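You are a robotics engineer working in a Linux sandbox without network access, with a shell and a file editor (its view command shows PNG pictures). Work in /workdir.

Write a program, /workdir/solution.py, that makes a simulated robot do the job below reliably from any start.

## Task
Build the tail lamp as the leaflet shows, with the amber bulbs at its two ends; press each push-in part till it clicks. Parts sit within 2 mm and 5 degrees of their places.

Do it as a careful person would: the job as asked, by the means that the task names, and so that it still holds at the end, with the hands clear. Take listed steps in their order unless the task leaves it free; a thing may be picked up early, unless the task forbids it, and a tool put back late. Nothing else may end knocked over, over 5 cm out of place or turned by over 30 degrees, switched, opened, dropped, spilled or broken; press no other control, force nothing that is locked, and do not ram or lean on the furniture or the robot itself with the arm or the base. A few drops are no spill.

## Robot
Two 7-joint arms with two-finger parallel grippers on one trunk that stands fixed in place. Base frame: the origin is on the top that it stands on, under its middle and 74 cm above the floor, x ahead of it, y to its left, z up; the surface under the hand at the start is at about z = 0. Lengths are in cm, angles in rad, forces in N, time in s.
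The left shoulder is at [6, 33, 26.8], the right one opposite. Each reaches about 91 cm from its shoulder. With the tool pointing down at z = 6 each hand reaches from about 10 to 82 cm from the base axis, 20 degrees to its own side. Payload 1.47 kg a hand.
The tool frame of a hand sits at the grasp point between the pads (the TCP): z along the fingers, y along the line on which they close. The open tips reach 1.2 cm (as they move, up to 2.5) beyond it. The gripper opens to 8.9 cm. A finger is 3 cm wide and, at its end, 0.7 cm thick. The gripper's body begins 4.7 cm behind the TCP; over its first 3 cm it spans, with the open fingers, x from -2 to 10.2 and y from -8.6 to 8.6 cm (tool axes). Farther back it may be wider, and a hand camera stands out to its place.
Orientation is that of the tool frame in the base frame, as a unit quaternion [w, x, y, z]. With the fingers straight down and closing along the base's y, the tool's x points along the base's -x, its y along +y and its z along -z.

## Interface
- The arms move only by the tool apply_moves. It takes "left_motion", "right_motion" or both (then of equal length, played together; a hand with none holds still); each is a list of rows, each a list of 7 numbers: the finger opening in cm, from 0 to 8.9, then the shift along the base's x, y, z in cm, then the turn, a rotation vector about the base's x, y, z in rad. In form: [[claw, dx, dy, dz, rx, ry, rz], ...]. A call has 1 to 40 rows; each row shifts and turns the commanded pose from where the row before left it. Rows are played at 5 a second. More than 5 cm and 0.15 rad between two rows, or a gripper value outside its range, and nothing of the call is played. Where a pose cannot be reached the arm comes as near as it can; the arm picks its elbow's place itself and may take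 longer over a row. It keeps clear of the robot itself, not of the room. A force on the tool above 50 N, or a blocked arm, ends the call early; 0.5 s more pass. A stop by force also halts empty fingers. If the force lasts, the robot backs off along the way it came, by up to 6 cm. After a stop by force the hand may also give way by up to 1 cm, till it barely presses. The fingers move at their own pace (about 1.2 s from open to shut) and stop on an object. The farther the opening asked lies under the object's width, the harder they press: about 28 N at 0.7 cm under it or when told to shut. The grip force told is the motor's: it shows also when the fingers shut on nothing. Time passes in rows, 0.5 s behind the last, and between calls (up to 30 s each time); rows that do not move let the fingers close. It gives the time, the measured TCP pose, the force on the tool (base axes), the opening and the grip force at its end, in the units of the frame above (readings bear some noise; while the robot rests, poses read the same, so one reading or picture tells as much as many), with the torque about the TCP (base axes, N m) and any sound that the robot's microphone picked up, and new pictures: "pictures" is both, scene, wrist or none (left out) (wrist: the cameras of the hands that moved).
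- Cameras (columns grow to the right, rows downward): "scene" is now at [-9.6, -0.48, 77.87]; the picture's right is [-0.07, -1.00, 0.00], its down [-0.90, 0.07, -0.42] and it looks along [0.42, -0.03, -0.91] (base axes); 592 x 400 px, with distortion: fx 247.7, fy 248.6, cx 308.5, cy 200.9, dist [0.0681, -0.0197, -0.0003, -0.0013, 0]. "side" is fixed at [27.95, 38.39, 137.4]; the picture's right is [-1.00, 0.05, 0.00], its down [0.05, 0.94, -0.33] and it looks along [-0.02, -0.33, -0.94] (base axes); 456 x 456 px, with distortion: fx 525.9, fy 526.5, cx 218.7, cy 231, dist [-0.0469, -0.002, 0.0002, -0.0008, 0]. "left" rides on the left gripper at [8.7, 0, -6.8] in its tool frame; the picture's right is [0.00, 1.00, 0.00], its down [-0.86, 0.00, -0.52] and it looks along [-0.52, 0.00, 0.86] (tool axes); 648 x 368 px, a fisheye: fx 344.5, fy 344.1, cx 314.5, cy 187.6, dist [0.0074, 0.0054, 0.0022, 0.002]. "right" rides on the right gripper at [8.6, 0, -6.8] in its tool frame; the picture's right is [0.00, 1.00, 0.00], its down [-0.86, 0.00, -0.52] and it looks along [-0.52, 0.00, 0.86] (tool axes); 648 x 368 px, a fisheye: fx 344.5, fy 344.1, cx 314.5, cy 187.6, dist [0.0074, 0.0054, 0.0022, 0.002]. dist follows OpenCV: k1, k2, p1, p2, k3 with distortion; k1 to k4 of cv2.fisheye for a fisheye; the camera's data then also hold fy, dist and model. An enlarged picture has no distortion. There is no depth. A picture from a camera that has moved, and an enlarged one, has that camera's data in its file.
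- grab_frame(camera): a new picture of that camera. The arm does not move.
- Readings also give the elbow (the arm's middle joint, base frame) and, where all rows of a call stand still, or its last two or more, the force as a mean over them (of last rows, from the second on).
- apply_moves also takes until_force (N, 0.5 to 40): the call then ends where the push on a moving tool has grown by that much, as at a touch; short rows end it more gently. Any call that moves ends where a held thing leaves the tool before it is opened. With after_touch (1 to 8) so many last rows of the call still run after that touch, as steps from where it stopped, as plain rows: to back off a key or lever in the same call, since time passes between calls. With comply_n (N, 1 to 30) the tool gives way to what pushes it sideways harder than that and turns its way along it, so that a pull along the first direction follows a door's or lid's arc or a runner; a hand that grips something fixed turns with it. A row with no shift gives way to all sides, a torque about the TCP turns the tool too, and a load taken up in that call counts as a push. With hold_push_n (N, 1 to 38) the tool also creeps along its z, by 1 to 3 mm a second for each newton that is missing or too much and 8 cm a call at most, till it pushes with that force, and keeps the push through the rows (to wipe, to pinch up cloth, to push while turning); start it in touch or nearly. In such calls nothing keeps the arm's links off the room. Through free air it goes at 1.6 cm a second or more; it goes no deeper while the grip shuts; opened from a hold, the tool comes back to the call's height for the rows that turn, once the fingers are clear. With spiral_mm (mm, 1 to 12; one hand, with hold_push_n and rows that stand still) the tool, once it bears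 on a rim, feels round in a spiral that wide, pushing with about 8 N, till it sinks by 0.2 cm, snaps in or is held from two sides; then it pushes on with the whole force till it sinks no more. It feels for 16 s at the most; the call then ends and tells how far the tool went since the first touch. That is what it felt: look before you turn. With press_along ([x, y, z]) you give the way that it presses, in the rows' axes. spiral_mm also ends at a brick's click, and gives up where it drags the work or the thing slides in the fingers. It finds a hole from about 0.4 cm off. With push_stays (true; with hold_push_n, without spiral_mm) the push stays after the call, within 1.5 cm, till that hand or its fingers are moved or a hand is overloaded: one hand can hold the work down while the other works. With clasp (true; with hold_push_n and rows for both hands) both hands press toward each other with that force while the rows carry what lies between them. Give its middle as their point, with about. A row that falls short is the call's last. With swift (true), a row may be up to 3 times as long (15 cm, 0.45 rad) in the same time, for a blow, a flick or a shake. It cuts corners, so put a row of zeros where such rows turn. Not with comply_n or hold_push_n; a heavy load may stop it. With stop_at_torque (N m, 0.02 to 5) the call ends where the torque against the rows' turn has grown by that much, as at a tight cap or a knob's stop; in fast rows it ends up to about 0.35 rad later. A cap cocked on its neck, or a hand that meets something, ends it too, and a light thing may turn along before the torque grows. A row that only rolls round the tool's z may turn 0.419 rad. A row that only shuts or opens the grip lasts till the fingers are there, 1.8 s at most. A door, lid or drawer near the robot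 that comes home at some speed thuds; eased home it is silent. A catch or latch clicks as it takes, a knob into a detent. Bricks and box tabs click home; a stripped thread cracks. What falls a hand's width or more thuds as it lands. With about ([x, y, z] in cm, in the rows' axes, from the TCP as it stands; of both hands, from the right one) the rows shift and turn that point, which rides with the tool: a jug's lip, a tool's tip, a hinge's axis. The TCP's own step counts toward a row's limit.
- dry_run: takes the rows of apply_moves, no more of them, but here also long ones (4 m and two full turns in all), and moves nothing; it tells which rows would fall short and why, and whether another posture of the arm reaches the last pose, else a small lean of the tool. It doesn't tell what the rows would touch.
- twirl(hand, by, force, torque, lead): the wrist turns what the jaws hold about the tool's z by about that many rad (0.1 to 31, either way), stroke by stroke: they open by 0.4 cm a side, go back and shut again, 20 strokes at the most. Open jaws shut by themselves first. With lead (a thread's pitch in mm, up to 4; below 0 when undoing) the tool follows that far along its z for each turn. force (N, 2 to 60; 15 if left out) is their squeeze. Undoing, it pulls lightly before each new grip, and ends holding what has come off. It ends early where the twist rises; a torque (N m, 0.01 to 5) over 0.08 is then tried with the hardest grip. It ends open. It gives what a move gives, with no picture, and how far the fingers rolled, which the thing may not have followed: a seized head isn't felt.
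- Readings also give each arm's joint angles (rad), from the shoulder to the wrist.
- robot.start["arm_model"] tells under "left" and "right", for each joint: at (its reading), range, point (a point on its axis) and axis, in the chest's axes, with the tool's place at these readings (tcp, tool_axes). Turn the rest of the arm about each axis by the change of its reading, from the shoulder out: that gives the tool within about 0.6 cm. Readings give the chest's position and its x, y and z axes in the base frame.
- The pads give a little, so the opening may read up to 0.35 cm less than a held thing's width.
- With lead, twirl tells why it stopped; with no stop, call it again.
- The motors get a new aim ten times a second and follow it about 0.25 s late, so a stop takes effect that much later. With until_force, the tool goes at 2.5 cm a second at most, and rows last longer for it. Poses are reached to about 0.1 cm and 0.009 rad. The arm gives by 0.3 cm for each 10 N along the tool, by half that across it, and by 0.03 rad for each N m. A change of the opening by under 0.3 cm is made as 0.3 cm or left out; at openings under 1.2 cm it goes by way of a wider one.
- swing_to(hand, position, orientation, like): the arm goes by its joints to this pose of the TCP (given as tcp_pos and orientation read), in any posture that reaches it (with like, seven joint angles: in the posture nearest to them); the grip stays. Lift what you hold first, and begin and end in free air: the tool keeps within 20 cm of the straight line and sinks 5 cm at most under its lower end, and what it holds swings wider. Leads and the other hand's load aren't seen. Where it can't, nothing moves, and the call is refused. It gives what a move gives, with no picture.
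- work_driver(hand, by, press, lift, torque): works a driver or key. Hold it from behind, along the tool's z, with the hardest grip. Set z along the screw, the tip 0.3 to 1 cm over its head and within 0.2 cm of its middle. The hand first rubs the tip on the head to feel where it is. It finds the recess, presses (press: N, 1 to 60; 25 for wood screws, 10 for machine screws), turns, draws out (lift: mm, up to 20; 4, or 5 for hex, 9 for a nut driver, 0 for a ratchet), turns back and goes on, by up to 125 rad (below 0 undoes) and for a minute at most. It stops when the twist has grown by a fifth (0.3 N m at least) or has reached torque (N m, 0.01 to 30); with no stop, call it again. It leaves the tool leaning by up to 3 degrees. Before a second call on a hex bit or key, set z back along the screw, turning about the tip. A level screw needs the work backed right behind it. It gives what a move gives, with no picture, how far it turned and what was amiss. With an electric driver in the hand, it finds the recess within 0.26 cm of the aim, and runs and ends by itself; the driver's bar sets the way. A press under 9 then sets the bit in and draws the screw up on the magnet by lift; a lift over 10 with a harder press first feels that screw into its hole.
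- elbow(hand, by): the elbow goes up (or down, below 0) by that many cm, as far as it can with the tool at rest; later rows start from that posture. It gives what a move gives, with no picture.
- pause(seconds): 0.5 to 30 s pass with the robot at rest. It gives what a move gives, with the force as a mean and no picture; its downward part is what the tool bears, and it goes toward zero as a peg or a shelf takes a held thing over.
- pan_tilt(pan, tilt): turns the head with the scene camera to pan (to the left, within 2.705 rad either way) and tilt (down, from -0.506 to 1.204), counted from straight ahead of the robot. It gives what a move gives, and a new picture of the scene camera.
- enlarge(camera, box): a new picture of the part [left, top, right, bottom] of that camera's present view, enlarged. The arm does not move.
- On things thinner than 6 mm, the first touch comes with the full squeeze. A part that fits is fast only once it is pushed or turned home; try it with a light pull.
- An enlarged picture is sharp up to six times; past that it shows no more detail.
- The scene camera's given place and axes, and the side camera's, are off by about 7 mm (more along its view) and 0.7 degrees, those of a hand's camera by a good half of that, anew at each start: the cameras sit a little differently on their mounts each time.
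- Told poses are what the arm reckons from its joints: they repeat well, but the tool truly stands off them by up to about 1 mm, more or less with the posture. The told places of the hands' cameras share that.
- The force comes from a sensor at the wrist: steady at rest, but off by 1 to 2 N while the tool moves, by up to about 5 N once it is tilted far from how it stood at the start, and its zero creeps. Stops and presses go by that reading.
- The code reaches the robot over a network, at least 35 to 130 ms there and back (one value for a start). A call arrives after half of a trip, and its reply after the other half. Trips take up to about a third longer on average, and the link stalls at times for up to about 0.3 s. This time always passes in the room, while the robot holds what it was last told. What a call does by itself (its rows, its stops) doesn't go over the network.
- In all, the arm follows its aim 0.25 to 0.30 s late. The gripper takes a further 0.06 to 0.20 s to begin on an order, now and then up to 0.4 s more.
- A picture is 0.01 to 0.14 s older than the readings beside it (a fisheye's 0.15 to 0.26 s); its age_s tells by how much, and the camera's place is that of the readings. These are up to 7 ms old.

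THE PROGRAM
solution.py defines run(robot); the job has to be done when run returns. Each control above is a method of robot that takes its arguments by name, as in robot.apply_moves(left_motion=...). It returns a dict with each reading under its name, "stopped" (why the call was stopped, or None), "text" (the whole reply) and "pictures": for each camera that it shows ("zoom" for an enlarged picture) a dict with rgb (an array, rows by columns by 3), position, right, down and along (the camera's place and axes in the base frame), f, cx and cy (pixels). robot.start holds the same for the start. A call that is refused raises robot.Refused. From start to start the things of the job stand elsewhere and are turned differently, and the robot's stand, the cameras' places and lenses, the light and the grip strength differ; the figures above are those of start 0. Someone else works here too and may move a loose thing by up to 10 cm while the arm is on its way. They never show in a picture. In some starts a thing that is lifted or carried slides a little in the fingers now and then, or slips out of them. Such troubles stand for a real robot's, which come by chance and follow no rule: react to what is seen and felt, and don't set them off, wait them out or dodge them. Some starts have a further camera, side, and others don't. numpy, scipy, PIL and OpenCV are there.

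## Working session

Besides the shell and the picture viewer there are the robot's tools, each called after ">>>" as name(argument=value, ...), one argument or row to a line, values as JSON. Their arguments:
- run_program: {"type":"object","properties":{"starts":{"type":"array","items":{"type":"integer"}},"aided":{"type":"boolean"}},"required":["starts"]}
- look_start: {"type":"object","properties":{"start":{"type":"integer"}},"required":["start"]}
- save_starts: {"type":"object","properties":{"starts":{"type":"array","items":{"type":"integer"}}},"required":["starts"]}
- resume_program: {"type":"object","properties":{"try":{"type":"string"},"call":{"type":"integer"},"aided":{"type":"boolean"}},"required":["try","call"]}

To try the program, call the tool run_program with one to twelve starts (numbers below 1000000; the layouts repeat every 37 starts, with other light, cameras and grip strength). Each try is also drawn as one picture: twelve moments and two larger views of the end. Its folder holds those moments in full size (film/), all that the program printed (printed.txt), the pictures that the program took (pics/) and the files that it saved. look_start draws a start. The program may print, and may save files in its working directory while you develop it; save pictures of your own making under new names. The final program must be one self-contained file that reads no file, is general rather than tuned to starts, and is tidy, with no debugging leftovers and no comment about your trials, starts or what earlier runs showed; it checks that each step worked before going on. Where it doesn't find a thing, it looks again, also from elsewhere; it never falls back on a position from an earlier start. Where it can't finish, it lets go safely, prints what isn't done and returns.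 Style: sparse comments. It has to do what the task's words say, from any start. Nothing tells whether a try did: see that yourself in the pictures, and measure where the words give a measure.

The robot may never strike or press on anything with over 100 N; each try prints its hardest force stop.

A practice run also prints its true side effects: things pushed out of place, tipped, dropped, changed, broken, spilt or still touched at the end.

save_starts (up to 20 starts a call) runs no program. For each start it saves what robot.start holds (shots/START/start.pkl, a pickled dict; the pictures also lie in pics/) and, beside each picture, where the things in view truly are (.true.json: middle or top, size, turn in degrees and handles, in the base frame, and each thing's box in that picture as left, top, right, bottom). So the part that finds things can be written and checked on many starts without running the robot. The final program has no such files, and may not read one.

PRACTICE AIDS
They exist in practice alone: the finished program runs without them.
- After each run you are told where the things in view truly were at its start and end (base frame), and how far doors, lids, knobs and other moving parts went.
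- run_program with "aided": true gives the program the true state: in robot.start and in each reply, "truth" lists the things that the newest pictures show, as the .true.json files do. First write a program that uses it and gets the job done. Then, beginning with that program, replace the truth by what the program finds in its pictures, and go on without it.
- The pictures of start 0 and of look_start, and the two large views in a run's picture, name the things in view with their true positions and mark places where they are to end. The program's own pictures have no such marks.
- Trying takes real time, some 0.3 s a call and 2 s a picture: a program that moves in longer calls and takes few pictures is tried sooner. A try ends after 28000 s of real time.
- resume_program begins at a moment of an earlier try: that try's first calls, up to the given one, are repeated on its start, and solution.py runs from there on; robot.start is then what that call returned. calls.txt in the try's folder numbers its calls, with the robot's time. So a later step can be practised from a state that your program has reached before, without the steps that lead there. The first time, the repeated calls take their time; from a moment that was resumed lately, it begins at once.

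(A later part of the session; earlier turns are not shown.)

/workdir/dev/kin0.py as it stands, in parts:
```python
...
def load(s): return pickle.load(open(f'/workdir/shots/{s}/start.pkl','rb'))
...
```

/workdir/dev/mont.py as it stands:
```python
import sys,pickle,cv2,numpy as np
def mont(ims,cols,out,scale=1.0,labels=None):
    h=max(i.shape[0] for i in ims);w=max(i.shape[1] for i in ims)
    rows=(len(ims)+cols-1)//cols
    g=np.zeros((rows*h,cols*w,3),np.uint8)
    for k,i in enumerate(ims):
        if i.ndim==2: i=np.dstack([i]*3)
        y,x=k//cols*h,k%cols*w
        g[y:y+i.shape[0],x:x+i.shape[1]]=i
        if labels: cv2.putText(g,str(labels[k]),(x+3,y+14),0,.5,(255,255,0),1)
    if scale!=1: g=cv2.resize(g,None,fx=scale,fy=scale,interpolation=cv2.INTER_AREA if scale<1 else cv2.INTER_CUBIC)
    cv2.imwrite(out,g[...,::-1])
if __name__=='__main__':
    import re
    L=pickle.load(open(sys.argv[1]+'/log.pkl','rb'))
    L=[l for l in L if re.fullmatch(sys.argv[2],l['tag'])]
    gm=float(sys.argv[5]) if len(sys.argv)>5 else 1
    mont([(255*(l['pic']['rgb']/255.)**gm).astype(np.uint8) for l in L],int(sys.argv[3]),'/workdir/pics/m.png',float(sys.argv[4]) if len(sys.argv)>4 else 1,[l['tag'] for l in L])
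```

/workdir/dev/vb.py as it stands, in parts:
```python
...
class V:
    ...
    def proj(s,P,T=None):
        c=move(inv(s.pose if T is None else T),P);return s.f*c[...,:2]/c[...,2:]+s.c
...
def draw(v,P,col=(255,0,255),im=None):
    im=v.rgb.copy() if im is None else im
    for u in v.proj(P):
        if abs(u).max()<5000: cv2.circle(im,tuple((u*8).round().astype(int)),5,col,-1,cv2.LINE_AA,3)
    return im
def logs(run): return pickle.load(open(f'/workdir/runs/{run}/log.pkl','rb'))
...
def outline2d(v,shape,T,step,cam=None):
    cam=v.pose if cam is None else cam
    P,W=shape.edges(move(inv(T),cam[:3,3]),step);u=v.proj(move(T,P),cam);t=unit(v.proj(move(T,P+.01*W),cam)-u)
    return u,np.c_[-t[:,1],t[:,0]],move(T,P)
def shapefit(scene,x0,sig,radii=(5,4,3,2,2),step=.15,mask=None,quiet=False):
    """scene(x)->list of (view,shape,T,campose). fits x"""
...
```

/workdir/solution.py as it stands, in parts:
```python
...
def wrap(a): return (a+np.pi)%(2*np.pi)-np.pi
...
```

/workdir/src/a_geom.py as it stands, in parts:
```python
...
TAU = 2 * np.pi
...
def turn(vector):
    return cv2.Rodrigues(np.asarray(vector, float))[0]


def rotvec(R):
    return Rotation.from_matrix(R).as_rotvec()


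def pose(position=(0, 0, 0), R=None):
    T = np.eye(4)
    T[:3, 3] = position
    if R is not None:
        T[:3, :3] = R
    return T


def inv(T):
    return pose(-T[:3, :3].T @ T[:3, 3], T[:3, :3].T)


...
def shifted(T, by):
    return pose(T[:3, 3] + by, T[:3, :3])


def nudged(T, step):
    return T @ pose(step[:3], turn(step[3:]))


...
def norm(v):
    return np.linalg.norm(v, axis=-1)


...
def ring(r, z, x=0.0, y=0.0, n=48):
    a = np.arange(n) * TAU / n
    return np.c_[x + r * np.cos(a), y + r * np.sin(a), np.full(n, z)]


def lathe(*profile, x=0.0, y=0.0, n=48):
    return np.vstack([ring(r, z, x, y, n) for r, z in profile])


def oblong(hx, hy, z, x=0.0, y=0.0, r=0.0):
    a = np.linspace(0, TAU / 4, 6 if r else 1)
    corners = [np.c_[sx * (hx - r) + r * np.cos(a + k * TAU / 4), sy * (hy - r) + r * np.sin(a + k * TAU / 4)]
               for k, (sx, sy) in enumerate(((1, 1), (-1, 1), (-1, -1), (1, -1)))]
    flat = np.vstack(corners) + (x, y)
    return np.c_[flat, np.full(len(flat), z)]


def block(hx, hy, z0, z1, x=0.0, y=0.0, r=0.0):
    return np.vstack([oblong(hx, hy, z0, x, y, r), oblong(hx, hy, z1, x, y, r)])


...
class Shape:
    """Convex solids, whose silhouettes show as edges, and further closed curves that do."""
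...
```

View /workdir/pics/m.png

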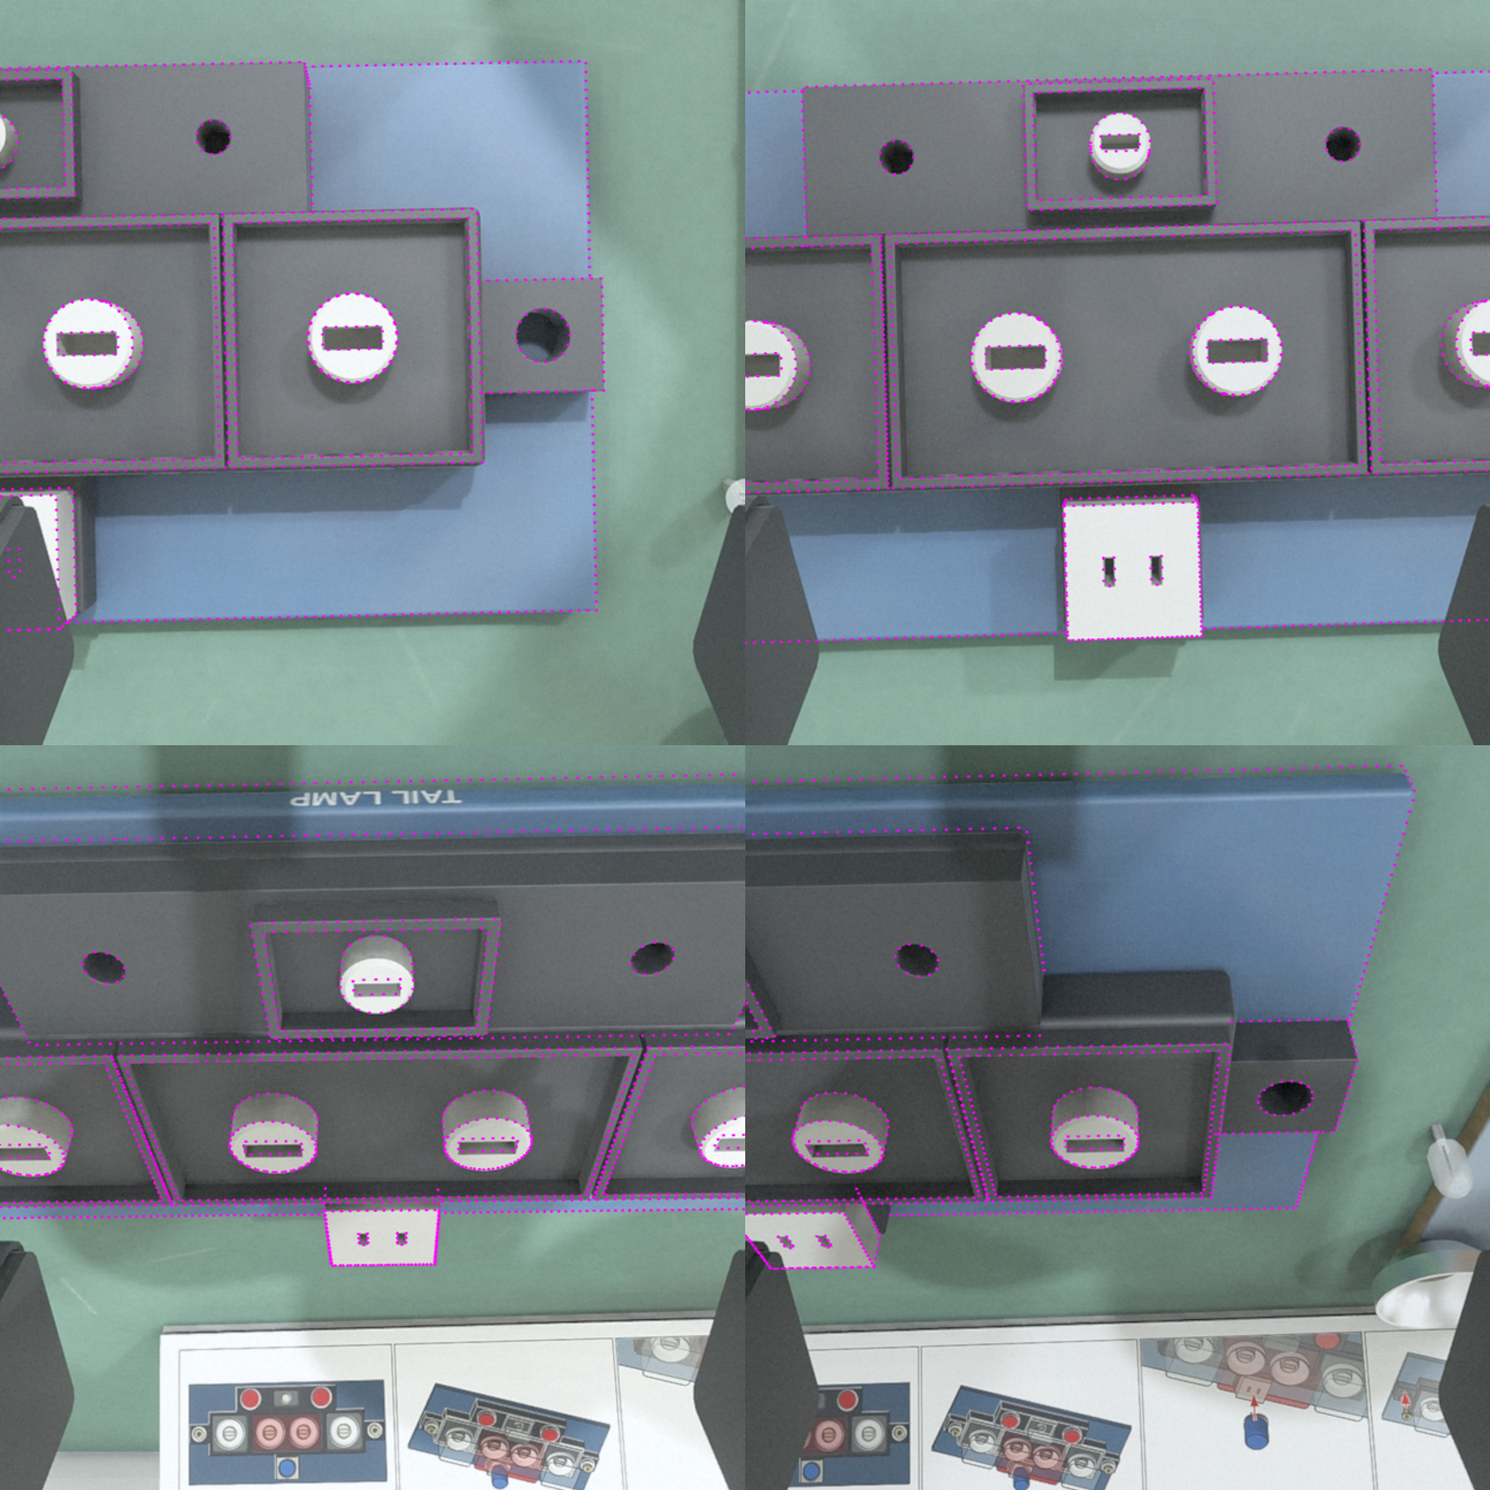

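```bash
cd /workdir; cat > dev/cal2.py <<'EOF'
exec(open('/workdir/dev/vb.py').read())
import functools
sets=pickle.load(open('/workdir/dev/cal1.pkl','rb'))
CAM=pose([8.66,0,-6.78],np.array([[0,1,0],[-.8556,0,-.5176],[-.5176,0,.8556]]).T)
G=dict(a=2.767,b=9.36,zs=3.8,rs=1.12,ch=.1,chz=.15,ss=-5.33,zq=3.6,rq=.76,hu=5.83,zl=2.72,rh=.43,tu=14.4,zt=2.32,rt=.71,ry=5.53,zr=3.22,hr=1.71,sl=.74,sw=.27,
 ql=.48,qw=.19,bu=.6,bl=.36,bw=.14,zp=1.0,px=16,py=7.8,bv=.15,tx=16,ty=1.5,lx=8.24,ly=7.23,zrim=3.32,mx=6.14,my=3.21,rw=.25,ex=3.22,sx=2.41,sy=1.6,zsr=3.34,zf=2.72,zw=2.04)
def housing(g):
    globals().update({'_'+k:v for k,v in g.items()})
    S=[];C=[]
    for x in(-_b,-_a,_a,_b): S.append(lathe((_rs,_zf),(_rs,_zs-_chz),(_rs-_ch,_zs),x=x,n=24));C+=[oblong(_sl,_sw,_zs,x)]
    S+=[lathe((_rq,_zf),(_rq,_zq-_chz),(_rq-_ch,_zq),y=_ss,n=24),block(_hr,_hr,_zw,_zr,0,_ry)];C+=[oblong(_ql,_qw,_zq,0,_ss),oblong(_hr,_hr,_zr,0,_ry)]
    for s in(-1,1):
        C+=[ring(_rh,_zl,s*_hu,_ss,24),ring(_rt,_zt,s*_tu,0,24),oblong(_bw,_bl,_zr,s*_bu,_ry),oblong(_ex-_rw,_my-_rw,_zrim,s*_b)]
    C+=[oblong(_mx-_rw,_my-_rw,_zrim),oblong(_sx,_sy,_zsr,0,_ss),oblong(_sx-_rw,_sy-_rw,_zsr,0,_ss)]
    S+=[np.vstack([block(_px,_py,_bv,_zp-_bv),block(_px-_bv,_py-_bv,0,_zp)]),block(_tx,_ty,_zp,_zt),block(_lx,(_ly-3)/2,_zp,_zl,0,-(_ly+3)/2)]
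    return Shape(S,C,[block(_b+_ex,_my,_zp,_zf),block(_hr,_hr+.5,_zp,_zw,0,_ry-.5),block(_b+_ex,.12,_zf,_zrim,0,_my-.12),block(_b+_ex,.12,_zf,_zrim,0,.12-_my)])
F=dict(tip=1.2,pw=1.5,pt=.2,ps=.1,ww=1.6,wt=.7,r=.5,gap=4.445)
def fingers(f):
    S=[]
    for s in(-1,1):
        for y0,y1,hw,tip,r in((0,f['pt'],f['pw'],f['tip']-f['ps'],f['r']-.1),(f['pt'],f['wt'],f['ww'],f['tip'],f['r'])):
            b=block(hw,1.9,s*(f['gap']+y0),s*(f['gap']+y1),0,tip-1.9,r);S.append(b[:,[0,2,1]])
    return Shape(S)
names=list(G);fn=list(F);n=len(names);m=len(fn)
hs=functools.lru_cache(4)(lambda t:housing(dict(zip(names,t))));fs=functools.lru_cache(4)(lambda t:fingers(dict(zip(fn,t))))
VS=[];x0=list(G.values())+list(F.values());sig=[.001 if k=='zs' else .15 for k in names]+[.15]*m
for i,st in enumerate(sets):
    x=st['x'];H=nudged(st['H'],[x[6],x[7],0,0,0,x[8]]);k0=len(x0)
    m0=x[:6].copy();m0[:3]+=-.15*np.array([0,-.5176,.8556])*-1*0
    x0+=[*m0,0,0,.15,0];sig+=[.4]*3+[.007]*3+[.2,.2,.15,.01]
    vs=[V(l) for l in logs(f'006_start{st["s"]}') if l['tag'].startswith('C'+st['h'])]
    if i==0: vs+=[V(l) for l in logs('004_start9') if l['tag'][0]=='H' and 'z' in l['tag']]
    for j,v in enumerate(vs):
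        VS.append((v,H,k0,len(x0),j==0));x0+=list(-x[9+3*j:12+3*j]) if j<6 else [0,0,0];sig+=[.04 if j<6 else .08]*3
def scene(x):
    o=[]
    for v,H,k,j,fin in VS:
        cam=nudged(v.told,x[k:k+6]);o.append((v,hs(tuple(x[:n])),nudged(H,[*x[k+6:k+9],0,0,x[k+9]]),shifted(cam,x[j:j+3])))
        if fin: o.append((v,fs(tuple(x[n:n+m])),v.told@inv(CAM),cam))
    return o
def mask(v,sh,P):
    u=v.proj(P)
    return np.ones(len(P)) if len(sh.solids)==4 else ~((u[:,1]>400)&(abs(u[:,0]-324)>150))
x,e=shapefit(scene,x0,sig,(6,4,3,2),.3,mask)
print(' '.join(f'{k}={v:.2f}' for k,v,s in zip(names+fn,x,e)))
for k in sorted({a[2] for a in VS}): print(x[k:k+10],'|',np.array([x[a[3]:a[3]+3] for a in VS if a[2]==k]).std(0))
pickle.dump({(st['s'],st['h']):x[k:k+10] for st,k in zip(sets,sorted({a[2] for a in VS}))},open('/workdir/dev/cal2.pkl','wb'))
ims=[]
for v,sh,T,cam in scene(x):
    v.pose=cam;ims.append(draw(v,outline2d(v,sh,T,.25)[2],im=(255*(v.rgb/255.)**.7).astype(np.uint8)))
mont([ims[i] for i in(1,11)],2,'/workdir/pics/m.png',1.15)
EOF
time python3 dev/cal2.py
```

```text
n 40626 med 0.1781170161336818
a=2.77 b=9.36 zs=3.80 rs=1.11 ch=0.08 chz=0.10 ss=-5.34 zq=3.60 rq=0.76 hu=5.84 zl=2.78 rh=0.43 tu=14.40 zt=2.38 rt=0.71 ry=5.54 zr=3.28 hr=1.71 sl=0.74 sw=0.27 ql=0.48 qw=0.17 bu=0.60 bl=0.37 bw=0.13 zp=1.13 px=16.09 py=7.83 bv=0.25 tx=15.99 ty=1.50 lx=8.24 ly=7.24 zrim=3.37 mx=6.04 my=3.22 rw=0.24 ex=3.22 sx=2.41 sy=1.60 zsr=3.37 zf=2.79 zw=2.10 tip=1.30 pw=1.62 pt=0.03 ps=0.28 ww=1.54 wt=0.68 r=0.60 gap=4.56
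[-0.213  0.566  0.092 -0.005  0.005 -0.001  0.003 -0.001 -0.027  0.   ] | [0.045 0.049 0.028]
[-0.04   0.279 -0.526  0.002 -0.001 -0.002  0.001  0.008  0.131 -0.   ] | [0.026 0.013 0.014]
[-0.046  0.247 -1.084  0.003 -0.004  0.004  0.002 -0.004  0.137 -0.001] | [0.063 0.009 0.009]
[ 0.173  0.297 -0.058  0.002  0.005 -0.002  0.001 -0.003  0.114  0.001] | [0.032 0.006 0.018]
[ 0.175  0.017 -0.046 -0.001  0.001  0.     0.001 -0.001  0.08   0.002] | [0.025 0.012 0.026]
[-0.202 -0.086 -0.041  0.    -0.001  0.007  0.     0.001  0.12   0.002] | [0.018 0.007 0.02 ]
real	4m34.625s
user	4m36.534s
sys	0m1.236s
```

View /workdir/pics/m.png

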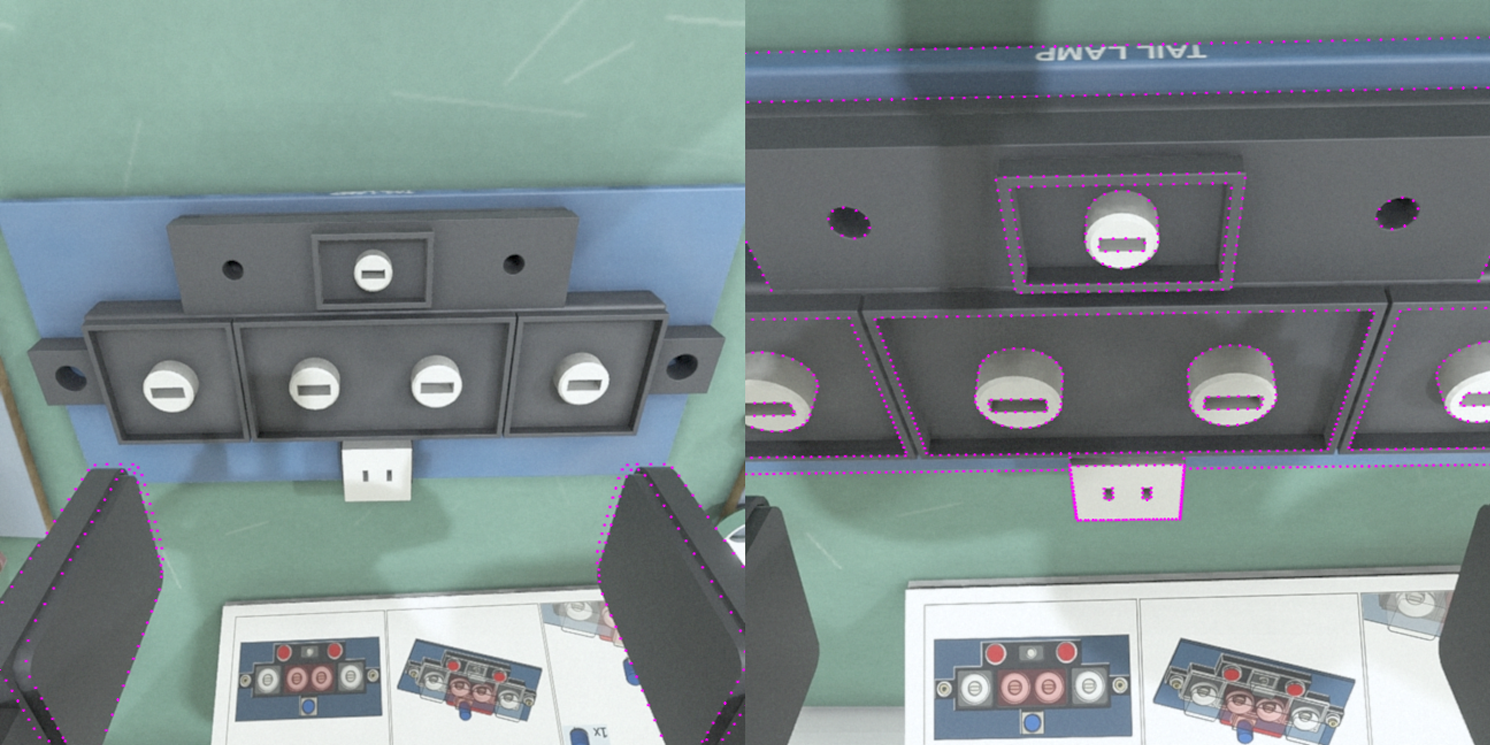

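```bash
cd /workdir
cat > dev/t.py <<'EOF'
import json,numpy as np
p=json.load(open('/workdir/runs/003_start0/pics/002_zoom.json'))
def ray(u,v): return np.array(p['along'])+np.array(p['right'])*(u-p['cx'])/p['f']+np.array(p['down'])*(v-p['cy'])/p['f']
o=np.array(p['position'])
b=[o-ray(*u)*o[2]/ray(*u)[2] for u in((117,374),(501,348))];print(b)
r=[ray(54,53),ray(518,31)]
for z in(24,26,28,30,32):
    t=[o+d*(z-o[2])/d[2] for d in r];print(z,np.round(t,1).tolist(),t[0][1]-t[1][1],b[0][1]-b[1][1])
EOF
python3 dev/t.py
cat > src/b_kin.py <<'EOF'


# ---------------------------------------------------------------- the arms and the room

SHOULDER = {"left": np.array([6, 33, 26.8]), "right": np.array([6, -33, 26.8])}
SIGNS = {"left": np.array([-1, 1, -1, 1, -1, 1, -1.0]), "right": np.ones(7)}
UPPER, FORE, WRIST, HAND = np.array([[5.25, 0, 29.3], [-7.75, 0, 34.25], [-7.6, 0, 9.7], [0, 0, 14.98]])
LOWEST = np.array([-3.054, -2.024, -3.054, -0.052, -3.054, -1.658, -3.054])
HIGHEST = np.array([3.054, 2.059, 3.054, 3.159, 3.054, 3.106, 3.054])
FLANGE = np.diag([-1.0, -1, 1])
DOWN = np.diag([-1.0, 1, -1])
CAMERA = pose((8.66, 0, -6.78), turn(Y * -0.544) @ turn(Z * TAU / 4))
OPEN = 8.9
# Balls that cover an arm: link, place on it, radius toward the room, radius toward the robot.
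BALLS = np.array([
    (0, 0, 0, 10, 10.5, 5), (0, 0, 0, 20, 10, 5), (0, 5.25, 0, 29.3, 12, 8),
    (1, -7.75, 0, 8, 11, 7), (1, -7.75, 0, 17, 7.5, 5), (1, -7.75, 0, 26, 8, 5),
    (2, 0, 0, 0, 9, 6), (2, -7.6, 0, 0, 7, 5), (2, -7.6, 0, 7, 4.5, 4.2),
    (3, 0, 0, -13, 4.5, 4.2), (3, 0, 2.2, -8.5, 3.8, 3.6), (3, 0, -2.2, -8.5, 3.8, 3.6),
    (3, 0, 6, -4.5, 2.6, 2.2), (3, 0, -6, -4.5, 2.6, 2.2), (3, 9.3, 0, -7.8, 2.6, 2.4), (3, 6, 0, -13, 2.5, 2.5)])
LINK = BALLS[:, 0].astype(int)


def spin(axis, angles):
    c, s = np.cos(angles), np.sin(angles)
    R = np.zeros(np.shape(angles) + (3, 3))
    i, j = (axis + 1) % 3, (axis + 2) % 3
    R[..., axis, axis], R[..., i, i], R[..., j, j], R[..., j, i], R[..., i, j] = 1, c, c, s, -s
    return R


def links(side, q):
    """Origins and axes of the upper arm, forearm, wrist and tool for each row of joint angles."""
    q = np.atleast_2d(q) * SIGNS[side]
    upper = spin(2, q[:, 0]) @ spin(1, q[:, 1]) @ spin(2, q[:, 2])
    fore = upper @ spin(1, q[:, 3])
    wrist = fore @ spin(2, q[:, 4]) @ spin(1, q[:, 5])
    tool = wrist @ spin(2, q[:, 6]) @ FLANGE
    steps = np.stack([0 * upper[:, 0] + SHOULDER[side], upper @ UPPER, fore @ FORE, wrist @ WRIST + tool @ HAND], 1)
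    return steps.cumsum(1), np.stack([upper, fore, wrist, tool], 1)


def balls(side, q):
    origins, axes = links(side, q)
    return origins[:, LINK] + np.einsum("nbij,bj->nbi", axes[:, LINK], BALLS[:, 1:4])


def postures(side, T, n=120):
    """All joint angles that put the tool at T, one family for each angle of the last joint."""
    q7 = np.linspace(-2.95, 2.95, n)
    wrist = T[:3, :3] @ FLANGE @ spin(2, -q7)
    reach = T[:3, 3] - T[:3, :3] @ HAND - wrist @ WRIST - SHOULDER[side]
    bend = ((reach ** 2).sum(1) - UPPER @ UPPER - FORE @ FORE) / (2 * norm(UPPER) * norm(FORE))
    q4 = np.arccos(np.clip(bend, -1, 1)) + np.arctan2(UPPER[0], UPPER[2]) - np.arctan2(FORE[0], FORE[2])
    in_fore, in_wrist = spin(1, -q4) @ UPPER + FORE, np.einsum("nji,nj->ni", wrist, reach)
    sine = -in_wrist[:, 1] / np.minimum(in_fore[:, 0], -1e-6)
    valid = (np.abs(bend) < 1) & (np.abs(sine) < 1)
    found = []
    for q5 in (np.arcsin(np.clip(sine, -1, 1)), wrap(np.pi - np.arcsin(np.clip(sine, -1, 1)))):
        q6 = wrap(np.arctan2(in_fore[:, 0] * np.cos(q5), in_fore[:, 2]) - np.arctan2(in_wrist[:, 0], in_wrist[:, 2]))
        R = wrist @ spin(1, -q6) @ spin(2, -q5) @ spin(1, -q4)
        for s in (1, -1):
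            shoulder = (np.arctan2(s * R[:, 1, 2], s * R[:, 0, 2]), s * np.arccos(np.clip(R[:, 2, 2], -1, 1)),
                        np.arctan2(s * R[:, 2, 1], -s * R[:, 2, 0]))
            found.append(np.stack([*shoulder, q4, q5, q6, q7], 1)[valid])
    q = np.vstack(found) * SIGNS[side]
    return q[((q > LOWEST + 0.06) & (q < HIGHEST - 0.06)).all(1)]


class Room:
    """What the arms must keep off: the table, two walls, the leaflet and the robot's own columns."""

    def __init__(self):
        self.right, self.back, self.left = -52.0, 66.0, 54.0
        self.leaflet = (49.0, -30.0, 40.0)

    def gap(self, points, radius):
        x, y, z = np.moveaxis(points, -1, 0)
        foot, y0, y1 = self.leaflet
        outside = np.stack([(foot - x) * 0.92 + z * 0.38, y0 - y, y - y1, z - 33])
        leaflet = np.where(outside.max(0) > 0, norm(np.moveaxis(np.maximum(outside, 0), 0, -1)), outside.max(0))
        shelf = np.maximum(self.left + 5 - y, z - 16)
        return np.min([y - self.right, self.back - x, leaflet, shelf, z], axis=0) - radius

    @staticmethod
    def gap_to_robot(points, radius, side=None):
        x, y, z = np.moveaxis(points, -1, 0)
        gaps = [np.hypot(x + np.maximum(z - 30, 0) * 0.18, y) - np.where(z < 3, 6.5, np.where(z > 62, 9, 3.5))]
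        for name, (sx, sy, sz) in SHOULDER.items():
            wide = np.where(z < 2.5, 6.6, 5.2 if name == side else np.where(z < 18, 5.2, 10))
            gaps.append(np.hypot(np.hypot(x - sx, y - sy), np.maximum(z - sz, 0)) - wide)
        return np.min(gaps, axis=0) - radius
EOF
cat > src/e_arm.py <<'EOF'


# ---------------------------------------------------------------- moving

class Trouble(Exception):
    """A step did not go as planned; it may be tried again."""


class Arm:
    def __init__(self, cell, side):
        self.cell, self.side = cell, side
        self.claw = OPEN
        self.mount = np.eye(4)
        self.offset = np.zeros(3)
        self.level = 0.0
        self.sign = 1 if side == "left" else -1

    def read(self, name):
        return np.array(self.cell.state[f"{self.side}_{name}"], float)

    @property
    def joints(self):
        return self.read("joint angles")

    @property
    def width(self):
        return float(self.read("gripper_width"))

    @property
    def tool(self):
        w, x, y, z = self.read("orientation")
        return pose(self.read("tcp_pos") + self.offset, Rotation.from_quat([x, y, z, w]).as_matrix())

    @property
    def other(self):
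        return next(arm for arm in self.cell.arms.values() if arm is not self)

    def clearance(self, q, floor=0.0):
        """Least gap of each posture to the room, to the robot, and to what stands lower than floor."""
        room, places = self.cell.room, balls(self.side, q)
        gaps = np.minimum(room.gap(places, BALLS[:, 4]), places[..., 2] - BALLS[:, 5] - floor)
        far = LINK >= 2
        gaps[:, far] = np.minimum(gaps[:, far], room.gap_to_robot(places[:, far], BALLS[far, 5], self.side))
        gaps[:, ~far] = np.minimum(gaps[:, ~far], np.hypot(places[:, ~far, 0] + 4, places[:, ~far, 1]) - 14)
        others = balls(self.other.side, self.other.joints)[0]
        apart = norm(places[:, :, None] - others) - BALLS[:, 5, None] - BALLS[:, 5] - 3
        origins, axes = links(self.side, q)
        tips = origins[:, 3, None] + np.einsum("nij,kj->nki", axes[:, 3], [(0, 4, 1.5), (0, -4, 1.5), (0, 0, 3)])
        tip_gaps = np.minimum(room.gap(tips, 2.0), tips[..., 2] - floor - 2).min(1) if floor else 9
        return np.minimum(np.minimum(gaps.min(1), apart.min((1, 2))), tip_gaps)

    def strain(self, q):
        """How awkward each posture is: near a joint's end, elbow low, wrist twisted, or near something."""
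        ends = np.maximum(0.3 - np.minimum(q - LOWEST, HIGHEST - q), 0).sum(1)
        elbow = links(self.side, q)[0][:, 1, 2]
        twisted = np.maximum(np.abs(q[:, [0, 2, 4]]) - 1.0, 0).sum(1)
        gap = self.clearance(q)
        return 8 * ends + 0.15 * np.maximum(45 - elbow, 0) + twisted + 0.5 * np.maximum(3 - gap, 0) + 99 * (gap < 0)

    def posture(self, *poses):
        """The best posture at the first pose from which the arm can slide on through the others, and its cost."""
        q = postures(self.side, poses[0])
        if not len(q):
            return None, np.inf
        cost, before = self.strain(q), q
        for T in poses[1:]:
            after = postures(self.side, T)
            if not len(after):
                return None, np.inf
            steps = norm((before[:, None] - after) * (0.5, 1, 0.5, 1, 1, 1, 1))
            nearest = steps.argmin(1)
            cost = np.maximum(cost, self.strain(after)[nearest]) + 8 * np.maximum(steps.min(1) - 0.35, 0)
            before = after[nearest]
        best = (cost + 0.35 * norm((q - self.joints) * (1, 1, 1, 1, 1, 1, 0.3))).argmin()
        return (q[best], cost[best]) if cost[best] < 50 else (None, np.inf)

    def passable(self, a, b, floor):
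        t = np.linspace(0, 1, int(8 + 7 * np.abs(b - a).max()))[:, None]
        q = a + (b - a) * t
        gaps, tcp = self.clearance(q, floor), links(self.side, q)[0][:, 3]
        straight = tcp[0] + (tcp[-1] - tcp[0]) * t
        return (gaps.min() > min(0.3, gaps[0] - 0.2, gaps[-1] - 0.2) and norm(tcp - straight).max() < 16
                and tcp[:, 2].min() > min(tcp[0, 2], tcp[-1, 2]) - 3.5)

    def route(self, goal, floor):
        start = self.joints
        if self.passable(start, goal, floor):
            return [goal]
        for spread in np.linspace(0.15, 0.7, 8):
            for legs in (2, 3, 4):
                stops = start + (goal - start) * np.arange(1, legs)[:, None] / legs
                tries = np.clip(stops + self.cell.random.normal(0, spread, (40, 1, 7)), LOWEST + 0.1, HIGHEST - 0.1)
                gaps = self.clearance(tries.reshape(-1, 7), floor).reshape(40, -1).min(1)
                for k in np.argsort(-gaps)[:min(6, (gaps > 1).sum())]:
                    path = [start, *tries[k], goal]
                    if all(self.passable(a, b, floor) for a, b in zip(path, path[1:])):
                        return path[1:]
        raise Trouble("no free way for the arm")

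    def swing(self, T, q=None, floor=8.0):
        q = self.posture(T)[0] if q is None else q
        if q is None:
            raise Trouble("a pose is out of reach")
        for stop in self.route(q, floor):
            origins, axes = links(self.side, stop)
            x, y, z, w = Rotation.from_matrix(axes[0, 3]).as_quat().tolist()
            self.cell.call("swing_to", hand=self.side, position=(origins[0, 3] - self.offset).tolist(),
                           orientation=[w, x, y, z], like=stop.tolist())
            if self.cell.state["stopped"]:
                raise Trouble(f"the arm stopped: {self.cell.state['stopped']}")

    def rows(self, rows, **options):
        rows = [[float(self.claw), *map(float, row)] for row in rows]
        return self.cell.call("apply_moves", **{f"{self.side}_motion": rows}, **options)

    def steps(self, T, step=2.0):
        now = self.tool
        whole = np.r_[T[:3, 3] - now[:3, 3], rotvec(T[:3, :3] @ now[:3, :3].T)]
        n = int(np.clip(np.ceil(max(norm(whole[:3]) / step, norm(whole[3:]) / 0.12)), 1, 36))
        return [whole / n] * n

    def slide(self, T, step=2.0, **options):
        return self.rows(self.steps(T, step) + [np.zeros(6)], **options)

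    def grip(self, opening):
        self.claw = float(np.clip(opening, 0, OPEN))
        self.rows([np.zeros(6)] * 2)

    def rise(self, height=15.0):
        now = self.tool
        if now[2, 3] < height - 0.5:
            self.slide(shifted(now, Z * (height - now[2, 3])), 3.0)

    def park(self):
        place = (33, 31 if self.side == "left" else -28, 30)
        if norm(self.tool[:3, 3] - place) > 2:
            self.rise()
            aims = [pose(place, turn(Z * yaw) @ DOWN) for yaw in (0, TAU / 4, -TAU / 4, TAU / 2)]
            choices = [(T, *self.posture(T)) for T in aims]
            self.swing(*min(choices, key=lambda c: c[2] + (0 if c[1] is None else 0.3 * abs(c[1][6] - self.joints[6])))[:2])
EOF
```

```text
[array([53.02519416, 21.29108244,  0.        ]), array([ 53.4347113 , -20.59997918,   0.        ])]
24 [[70.9, 21.9, 24.0], [70.9, -21.2, 24.0]] 43.106650733776604 41.89106162743285
26 [[68.0, 21.0, 26.0], [67.9, -20.5, 26.0]] 41.50625531020962 41.89106162743285
28 [[65.0, 20.2, 28.0], [64.9, -19.7, 28.0]] 39.905859886642645 41.89106162743285
30 [[62.0, 19.4, 30.0], [61.9, -18.9, 30.0]] 38.30546446307566 41.89106162743285
32 [[59.0, 18.6, 32.0], [58.9, -18.1, 32.0]] 36.70506903950868 41.89106162743285
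```

```bash
cd /workdir; df -h . | tail -1; free -g | head -2; ls runs/006_start9/pics | sed -n '9,14p'; sed -n '1,6p' runs/006_start9/calls.txt
sed -i 's/(foot - x) \* 0.92 + z \* 0.38, y0 - y, y - y1, z - 33/(foot - x) * 0.857 + z * 0.515, y0 - y, y - y1, z - 26/' src/b_kin.py
cat > dev/e4.py <<'EOF'
import pickle,sys
class Cell:
    def __init__(s,robot):
        s.robot=robot;s.state=robot.start;s.room=Room();s.random=np.random.default_rng(0);s.arms={k:Arm(s,k) for k in('left','right')};s.log=[];s.n=0
    def call(s,name,**k):
        s.state={**s.state,**getattr(s.robot,name)(**k)};return s.state
    def snap(s,cam,tag,box):
        p=s.call('enlarge',camera=cam,box=[float(b) for b in box])['pictures']['zoom'];s.n+=1
        s.log.append(dict(tag=tag,cam=cam,n=s.n,pic={k:v for k,v in p.items() if k!='rgb'},state={k:v for k,v in s.state.items() if k not in('pictures','arm_model','text')}))
def run(robot):
    c=Cell(robot);H=np.array(robot.start['truth'][0]['centre']);sys.stdout=open('out.txt','w');c.room.leaflet=(52,-25,35)
    WIDE=[130.5,0,498.5,368]
    try:
        c.snap('scene','start',[0,0,592,400])
        for a in sorted(c.arms.values(),key=lambda a:-a.sign*a.tool[1,3]): a.park()
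        p=robot.start['pictures']['scene'];f=p['f']
        v=np.array([34,0,0])-p['position'];u=np.array([p['cx']+f*(v@p['right'])/(v@p['along']),p['cy']+f*(v@p['down'])/(v@p['along'])])
        c.snap('scene','mid',[*(u-f*np.array([.5,.338])),*(u+f*np.array([.5,.338]))])
        for h,a in c.arms.items():
            for i,yaw in enumerate((0,2.0,-2.0)):
                R=turn(Z*yaw*a.sign)@DOWN;T=pose([H[0],H[1],20]-R@X*3,R)
                try: a.swing(T);c.call('pause',seconds=.5);c.snap(h,f'C{h[0]}{i}',WIDE)
                except (Trouble,robot.Refused) as e: print(h,'C',i,e)
            for i,yaw in enumerate((-2.356,2.356,.785,-.785)):
                R=turn(Z*yaw*a.sign)@DOWN
                for back in(10,7,4):
                    T=pose([34,29*a.sign,28]+R@X*back,R)
                    if a.posture(T)[0] is not None: break
                try: a.swing(T);c.call('pause',seconds=.5);c.snap(h,f'S{h[0]}{i}',WIDE);print(h,i,back,a.joints)
                except (Trouble,robot.Refused) as e: print(h,'S',i,e)
            a.park()
    finally: pickle.dump(c.log,open('log.pkl','wb'));sys.stdout.flush()
EOF
cat src/a_geom.py src/b_kin.py src/e_arm.py dev/e4.py > solution.py
```

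```text
/dev/vda        252G  1.7G   80G   2% /
               total        used        free      shared  buff/cache   available
Mem:               3           0           3           0           0           3
004_zoom.json
004_zoom.png
008_zoom.json
008_zoom.png
011_zoom.json
011_zoom.png
1 2.1 s swing_to
2 3.5 s swing_to
3 4.6 s pause
4 4.7 s enlarge
5 7.2 s swing_to
6 8.3 s pause
```

>>> run_program(
  starts=[0,1,3],
  aided=true,
)

```text
start 0: the program ran to its end; ended at 72 s after 48 calls; force stops 0; side effects: none; picture: runs/007_start0/film.png
truly, at the start (base frame, cm): tail lamp housing middle [25.2, -4.4, 1.9], turned 155.0 degrees; reflector cup middle [38.7, 29.3, 1.8], turned -94.0 degrees; reflector cup middle [42.8, 26.2, 1.8], turned -90.0 degrees; reflector cup middle [35.8, 33.2, 1.8], turned -90.0 degrees; reflector cup middle [41.6, 18.0, 1.8], turned 106.0 degrees; steel collar middle [22.8, 23.7, 2.2], turned -90.0 degrees; steel collar middle [25.0, 20.2, 1.5], turned 111.0 degrees; amber bulb middle [28.8, 23.7, 3.0], turned -90.0 degrees; clear bulb middle [30.8, 33.2, 2.8], turned 51.0 degrees; clear bulb middle [28.8, 28.7, 3.0], turned -90.0 degrees; amber bulb middle [31.4, 15.3, 2.8], turned 148.0 degrees; small plate bulb middle [35.8, 18.7, 2.3], turned -90.0 degrees; red lens middle [43.6, -25.7, 3.2], turned 89.0 degrees; indicator lens middle [33.9, -28.3, 3.2], turned -83.0 degrees; indicator lens middle [35.0, -37.0, 3.2], turned -83.0 degrees; small plate lens middle [41.7, -38.6, 2.5], turned 65.0 degrees
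truly, at the end (base frame, cm): tail lamp housing middle [25.2, -4.4, 1.9], turned 155.0 degrees; reflector cup middle [38.7, 29.3, 1.8], turned -94.0 degrees; reflector cup middle [42.8, 26.2, 1.8], turned -90.0 degrees; reflector cup middle [35.8, 33.2, 1.8], turned -90.0 degrees; reflector cup middle [41.6, 18.0, 1.8], turned 106.0 degrees; steel collar middle [22.8, 23.7, 2.2], turned -90.0 degrees; steel collar middle [25.0, 20.2, 1.5], turned 111.0 degrees; amber bulb middle [28.8, 23.7, 3.0], turned -90.0 degrees; clear bulb middle [30.8, 33.2, 2.8], turned 51.0 degrees; clear bulb middle [28.8, 28.7, 3.0], turned -90.0 degrees; amber bulb middle [31.4, 15.3, 2.8], turned 148.0 degrees; small plate bulb middle [35.8, 18.7, 2.3], turned -90.0 degrees; red lens middle [43.6, -25.7, 3.2], turned 89.0 degrees; indicator lens middle [33.9, -28.3, 3.2], turned -83.0 degrees; indicator lens middle [35.0, -37.0, 3.2], turned -83.0 degrees; small plate lens middle [41.7, -38.6, 2.5], turned 65.0 degrees

start 1: the program ran to its end; ended at 72 s after 48 calls; force stops 0; side effects: none; picture: runs/007_start1/film.png
truly, at the start (base frame, cm): tail lamp housing middle [25.4, -5.7, 1.9], turned 33.0 degrees; reflector cup middle [44.5, 38.0, 1.5], turned 81.0 degrees; reflector cup middle [46.2, 22.5, 1.8], turned -54.0 degrees; reflector cup middle [34.3, 38.0, 1.5], turned -27.0 degrees; reflector cup middle [32.6, 20.4, 1.8], turned -5.0 degrees; steel collar middle [47.9, 15.7, 0.6], turned -101.0 degrees; steel collar middle [32.8, 15.4, 2.0], turned -15.0 degrees; amber bulb middle [26.2, 22.7, 2.8], turned -72.0 degrees; clear bulb middle [28.8, 33.7, 3.0], turned -90.0 degrees; clear bulb middle [32.0, 29.8, 2.8], turned -171.0 degrees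; amber bulb middle [25.1, 12.9, 1.0], turned 171.0 degrees; small plate bulb middle [39.8, 15.7, 2.1], turned 75.0 degrees; red lens middle [44.8, -32.5, 3.2], turned -93.0 degrees; indicator lens middle [36.1, -27.8, 3.2], turned -116.0 degrees; indicator lens middle [47.8, -48.0, 2.8], turned -34.0 degrees; small plate lens middle [39.4, -45.7, 2.5], turned -129.0 degrees
truly, at the end (base frame, cm): tail lamp housing middle [25.4, -5.7, 1.9], turned 33.0 degrees; reflector cup middle [44.5, 38.0, 1.5], turned 81.0 degrees; reflector cup middle [46.2, 22.5, 1.8], turned -54.0 degrees; reflector cup middle [34.3, 38.0, 1.5], turned -27.0 degrees; reflector cup middle [32.6, 20.4, 1.8], turned -5.0 degrees; steel collar middle [47.9, 15.7, 0.6], turned -101.0 degrees; steel collar middle [32.8, 15.4, 2.0], turned -15.0 degrees; amber bulb middle [26.2, 22.7, 2.8], turned -72.0 degrees; clear bulb middle [28.8, 33.7, 3.0], turned -90.0 degrees; clear bulb middle [32.0, 29.8, 2.8], turned -171.0 degrees; amber bulb middle [25.1, 12.9, 1.0], turned 171.0 degrees; small plate bulb middle [39.8, 15.7, 2.1], turned 75.0 degrees; red lens middle [44.8, -32.5, 3.2], turned -93.0 degrees; indicator lens middle [36.1, -27.8, 3.2], turned -116.0 degrees; indicator lens middle [47.8, -48.0, 2.8], turned -34.0 degrees; small plate lens middle [39.4, -45.7, 2.5], turned -129.0 degrees

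start 3: the program ran to its end; ended at 66 s after 48 calls; force stops 0; side effects: none; picture: runs/007_start3/film.png
truly, at the start (base frame, cm): tail lamp housing middle [40.5, -6.0, 1.9], turned -82.0 degrees; reflector cup middle [52.8, 38.2, 1.4], turned -173.0 degrees; reflector cup middle [53.1, 28.6, 1.5], turned -48.0 degrees; reflector cup middle [39.1, 35.1, 1.8], turned 56.0 degrees; reflector cup middle [41.2, 26.1, 1.8], turned -90.0 degrees; steel collar middle [50.5, 16.8, 2.0], turned 54.0 degrees; steel collar middle [51.6, 20.7, 2.0], turned -124.0 degrees; amber bulb middle [31.6, 25.4, 2.8], turned -1.0 degrees; clear bulb middle [32.5, 34.8, 2.8], turned -22.0 degrees; clear bulb middle [34.2, 28.6, 3.0], turned -90.0 degrees; amber bulb middle [34.4, 11.8, 1.0], turned -1.0 degrees; small plate bulb middle [43.9, 19.5, 2.1], turned -59.0 degrees; red lens middle [52.9, -34.7, 3.0], turned 128.0 degrees; indicator lens middle [38.6, -29.6, 3.2], turned -90.0 degrees; indicator lens middle [42.0, -38.0, 3.2], turned -4.0 degrees; small plate lens middle [51.0, -45.5, 2.5], turned -108.0 degrees
truly, at the end (base frame, cm): tail lamp housing middle [40.5, -6.0, 1.9], turned -82.0 degrees; reflector cup middle [52.8, 38.2, 1.4], turned -173.0 degrees; reflector cup middle [53.1, 28.6, 1.5], turned -48.0 degrees; reflector cup middle [39.1, 35.1, 1.8], turned 56.0 degrees; reflector cup middle [41.2, 26.1, 1.8], turned -90.0 degrees; steel collar middle [50.5, 16.8, 2.0], turned 54.0 degrees; steel collar middle [51.6, 20.7, 2.0], turned -124.0 degrees; amber bulb middle [31.6, 25.4, 2.8], turned -1.0 degrees; clear bulb middle [32.5, 34.8, 2.8], turned -22.0 degrees; clear bulb middle [34.2, 28.6, 3.0], turned -90.0 degrees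; amber bulb middle [34.4, 11.8, 1.0], turned -1.0 degrees; small plate bulb middle [43.9, 19.5, 2.1], turned -59.0 degrees; red lens middle [52.9, -34.7, 3.0], turned 128.0 degrees; indicator lens middle [38.6, -29.6, 3.2], turned -90.0 degrees; indicator lens middle [42.0, -38.0, 3.2], turned -4.0 degrees; small plate lens middle [51.0, -45.5, 2.5], turned -108.0 degrees
```

```bash
cd /workdir; tail -n 12 runs/007*/out.txt; ls runs/007_start0/pics | sed -n '9,14p'
```

```text
==> runs/007_start0/out.txt <==
left 0 10 [ 0.126 -0.433 -0.18   2.302 -0.079  1.269  0.773]
left 1 10 [ 0.333 -0.374 -0.023  2.262 -0.012  1.253 -0.468]
left 2 10 [ 0.412 -0.871  0.054  2.58   0.04   1.429 -1.915]
left 3 10 [-0.052 -0.972 -0.063  2.621 -0.049  1.492  2.272]
right 0 10 [-0.545 -0.468  0.38   2.304  0.176  1.279  0.534]
right 1 10 [-0.358 -0.454  0.559  2.257  0.241  1.283 -0.702]
right 2 10 [-0.042 -0.942  0.354  2.566  0.284  1.487 -2.211]
right 3 10 [-0.459 -0.998  0.201  2.616  0.168  1.513  1.997]

==> runs/007_start1/out.txt <==
left 0 10 [-0.284 -0.436  0.168  2.307  0.073  1.264  0.628]
left 1 10 [-0.131 -0.403  0.37   2.258  0.152  1.264 -0.618]
left 2 10 [ 0.024 -0.916  0.311  2.566  0.248  1.477 -2.161]
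left 3 10 [-0.382 -0.986  0.154  2.62   0.127  1.501  2.049]
right 0 10 [-0.546 -0.469  0.382  2.306  0.178  1.279  0.531]
right 1 10 [-0.354 -0.454  0.553  2.257  0.244  1.283 -0.703]
right 2 10 [-0.047 -0.939  0.354  2.564  0.286  1.491 -2.213]
right 3 10 [-0.463 -0.995  0.199  2.616  0.169  1.511  1.993]

==> runs/007_start3/out.txt <==
left 0 10 [ 0.353 -0.463 -0.368  2.302 -0.168  1.281  0.859]
left 1 10 [ 0.483 -0.377 -0.152  2.26  -0.059  1.257 -0.424]
left 2 10 [ 0.595 -0.869 -0.075  2.576 -0.058  1.433 -1.803]
left 3 10 [ 0.143 -0.991 -0.187  2.616 -0.155  1.508  2.41 ]
right 0 10 [-0.548 -0.468  0.386  2.302  0.175  1.281  0.536]
right 1 10 [-0.344 -0.447  0.548  2.255  0.234  1.281 -0.696]
right 2 10 [-0.044 -0.941  0.354  2.566  0.284  1.489 -2.21 ]
right 3 10 [-0.459 -0.998  0.204  2.618  0.168  1.51   2.   ]
001_zoom.json
001_zoom.png
004_zoom.json
004_zoom.png
008_zoom.json
008_zoom.png
```

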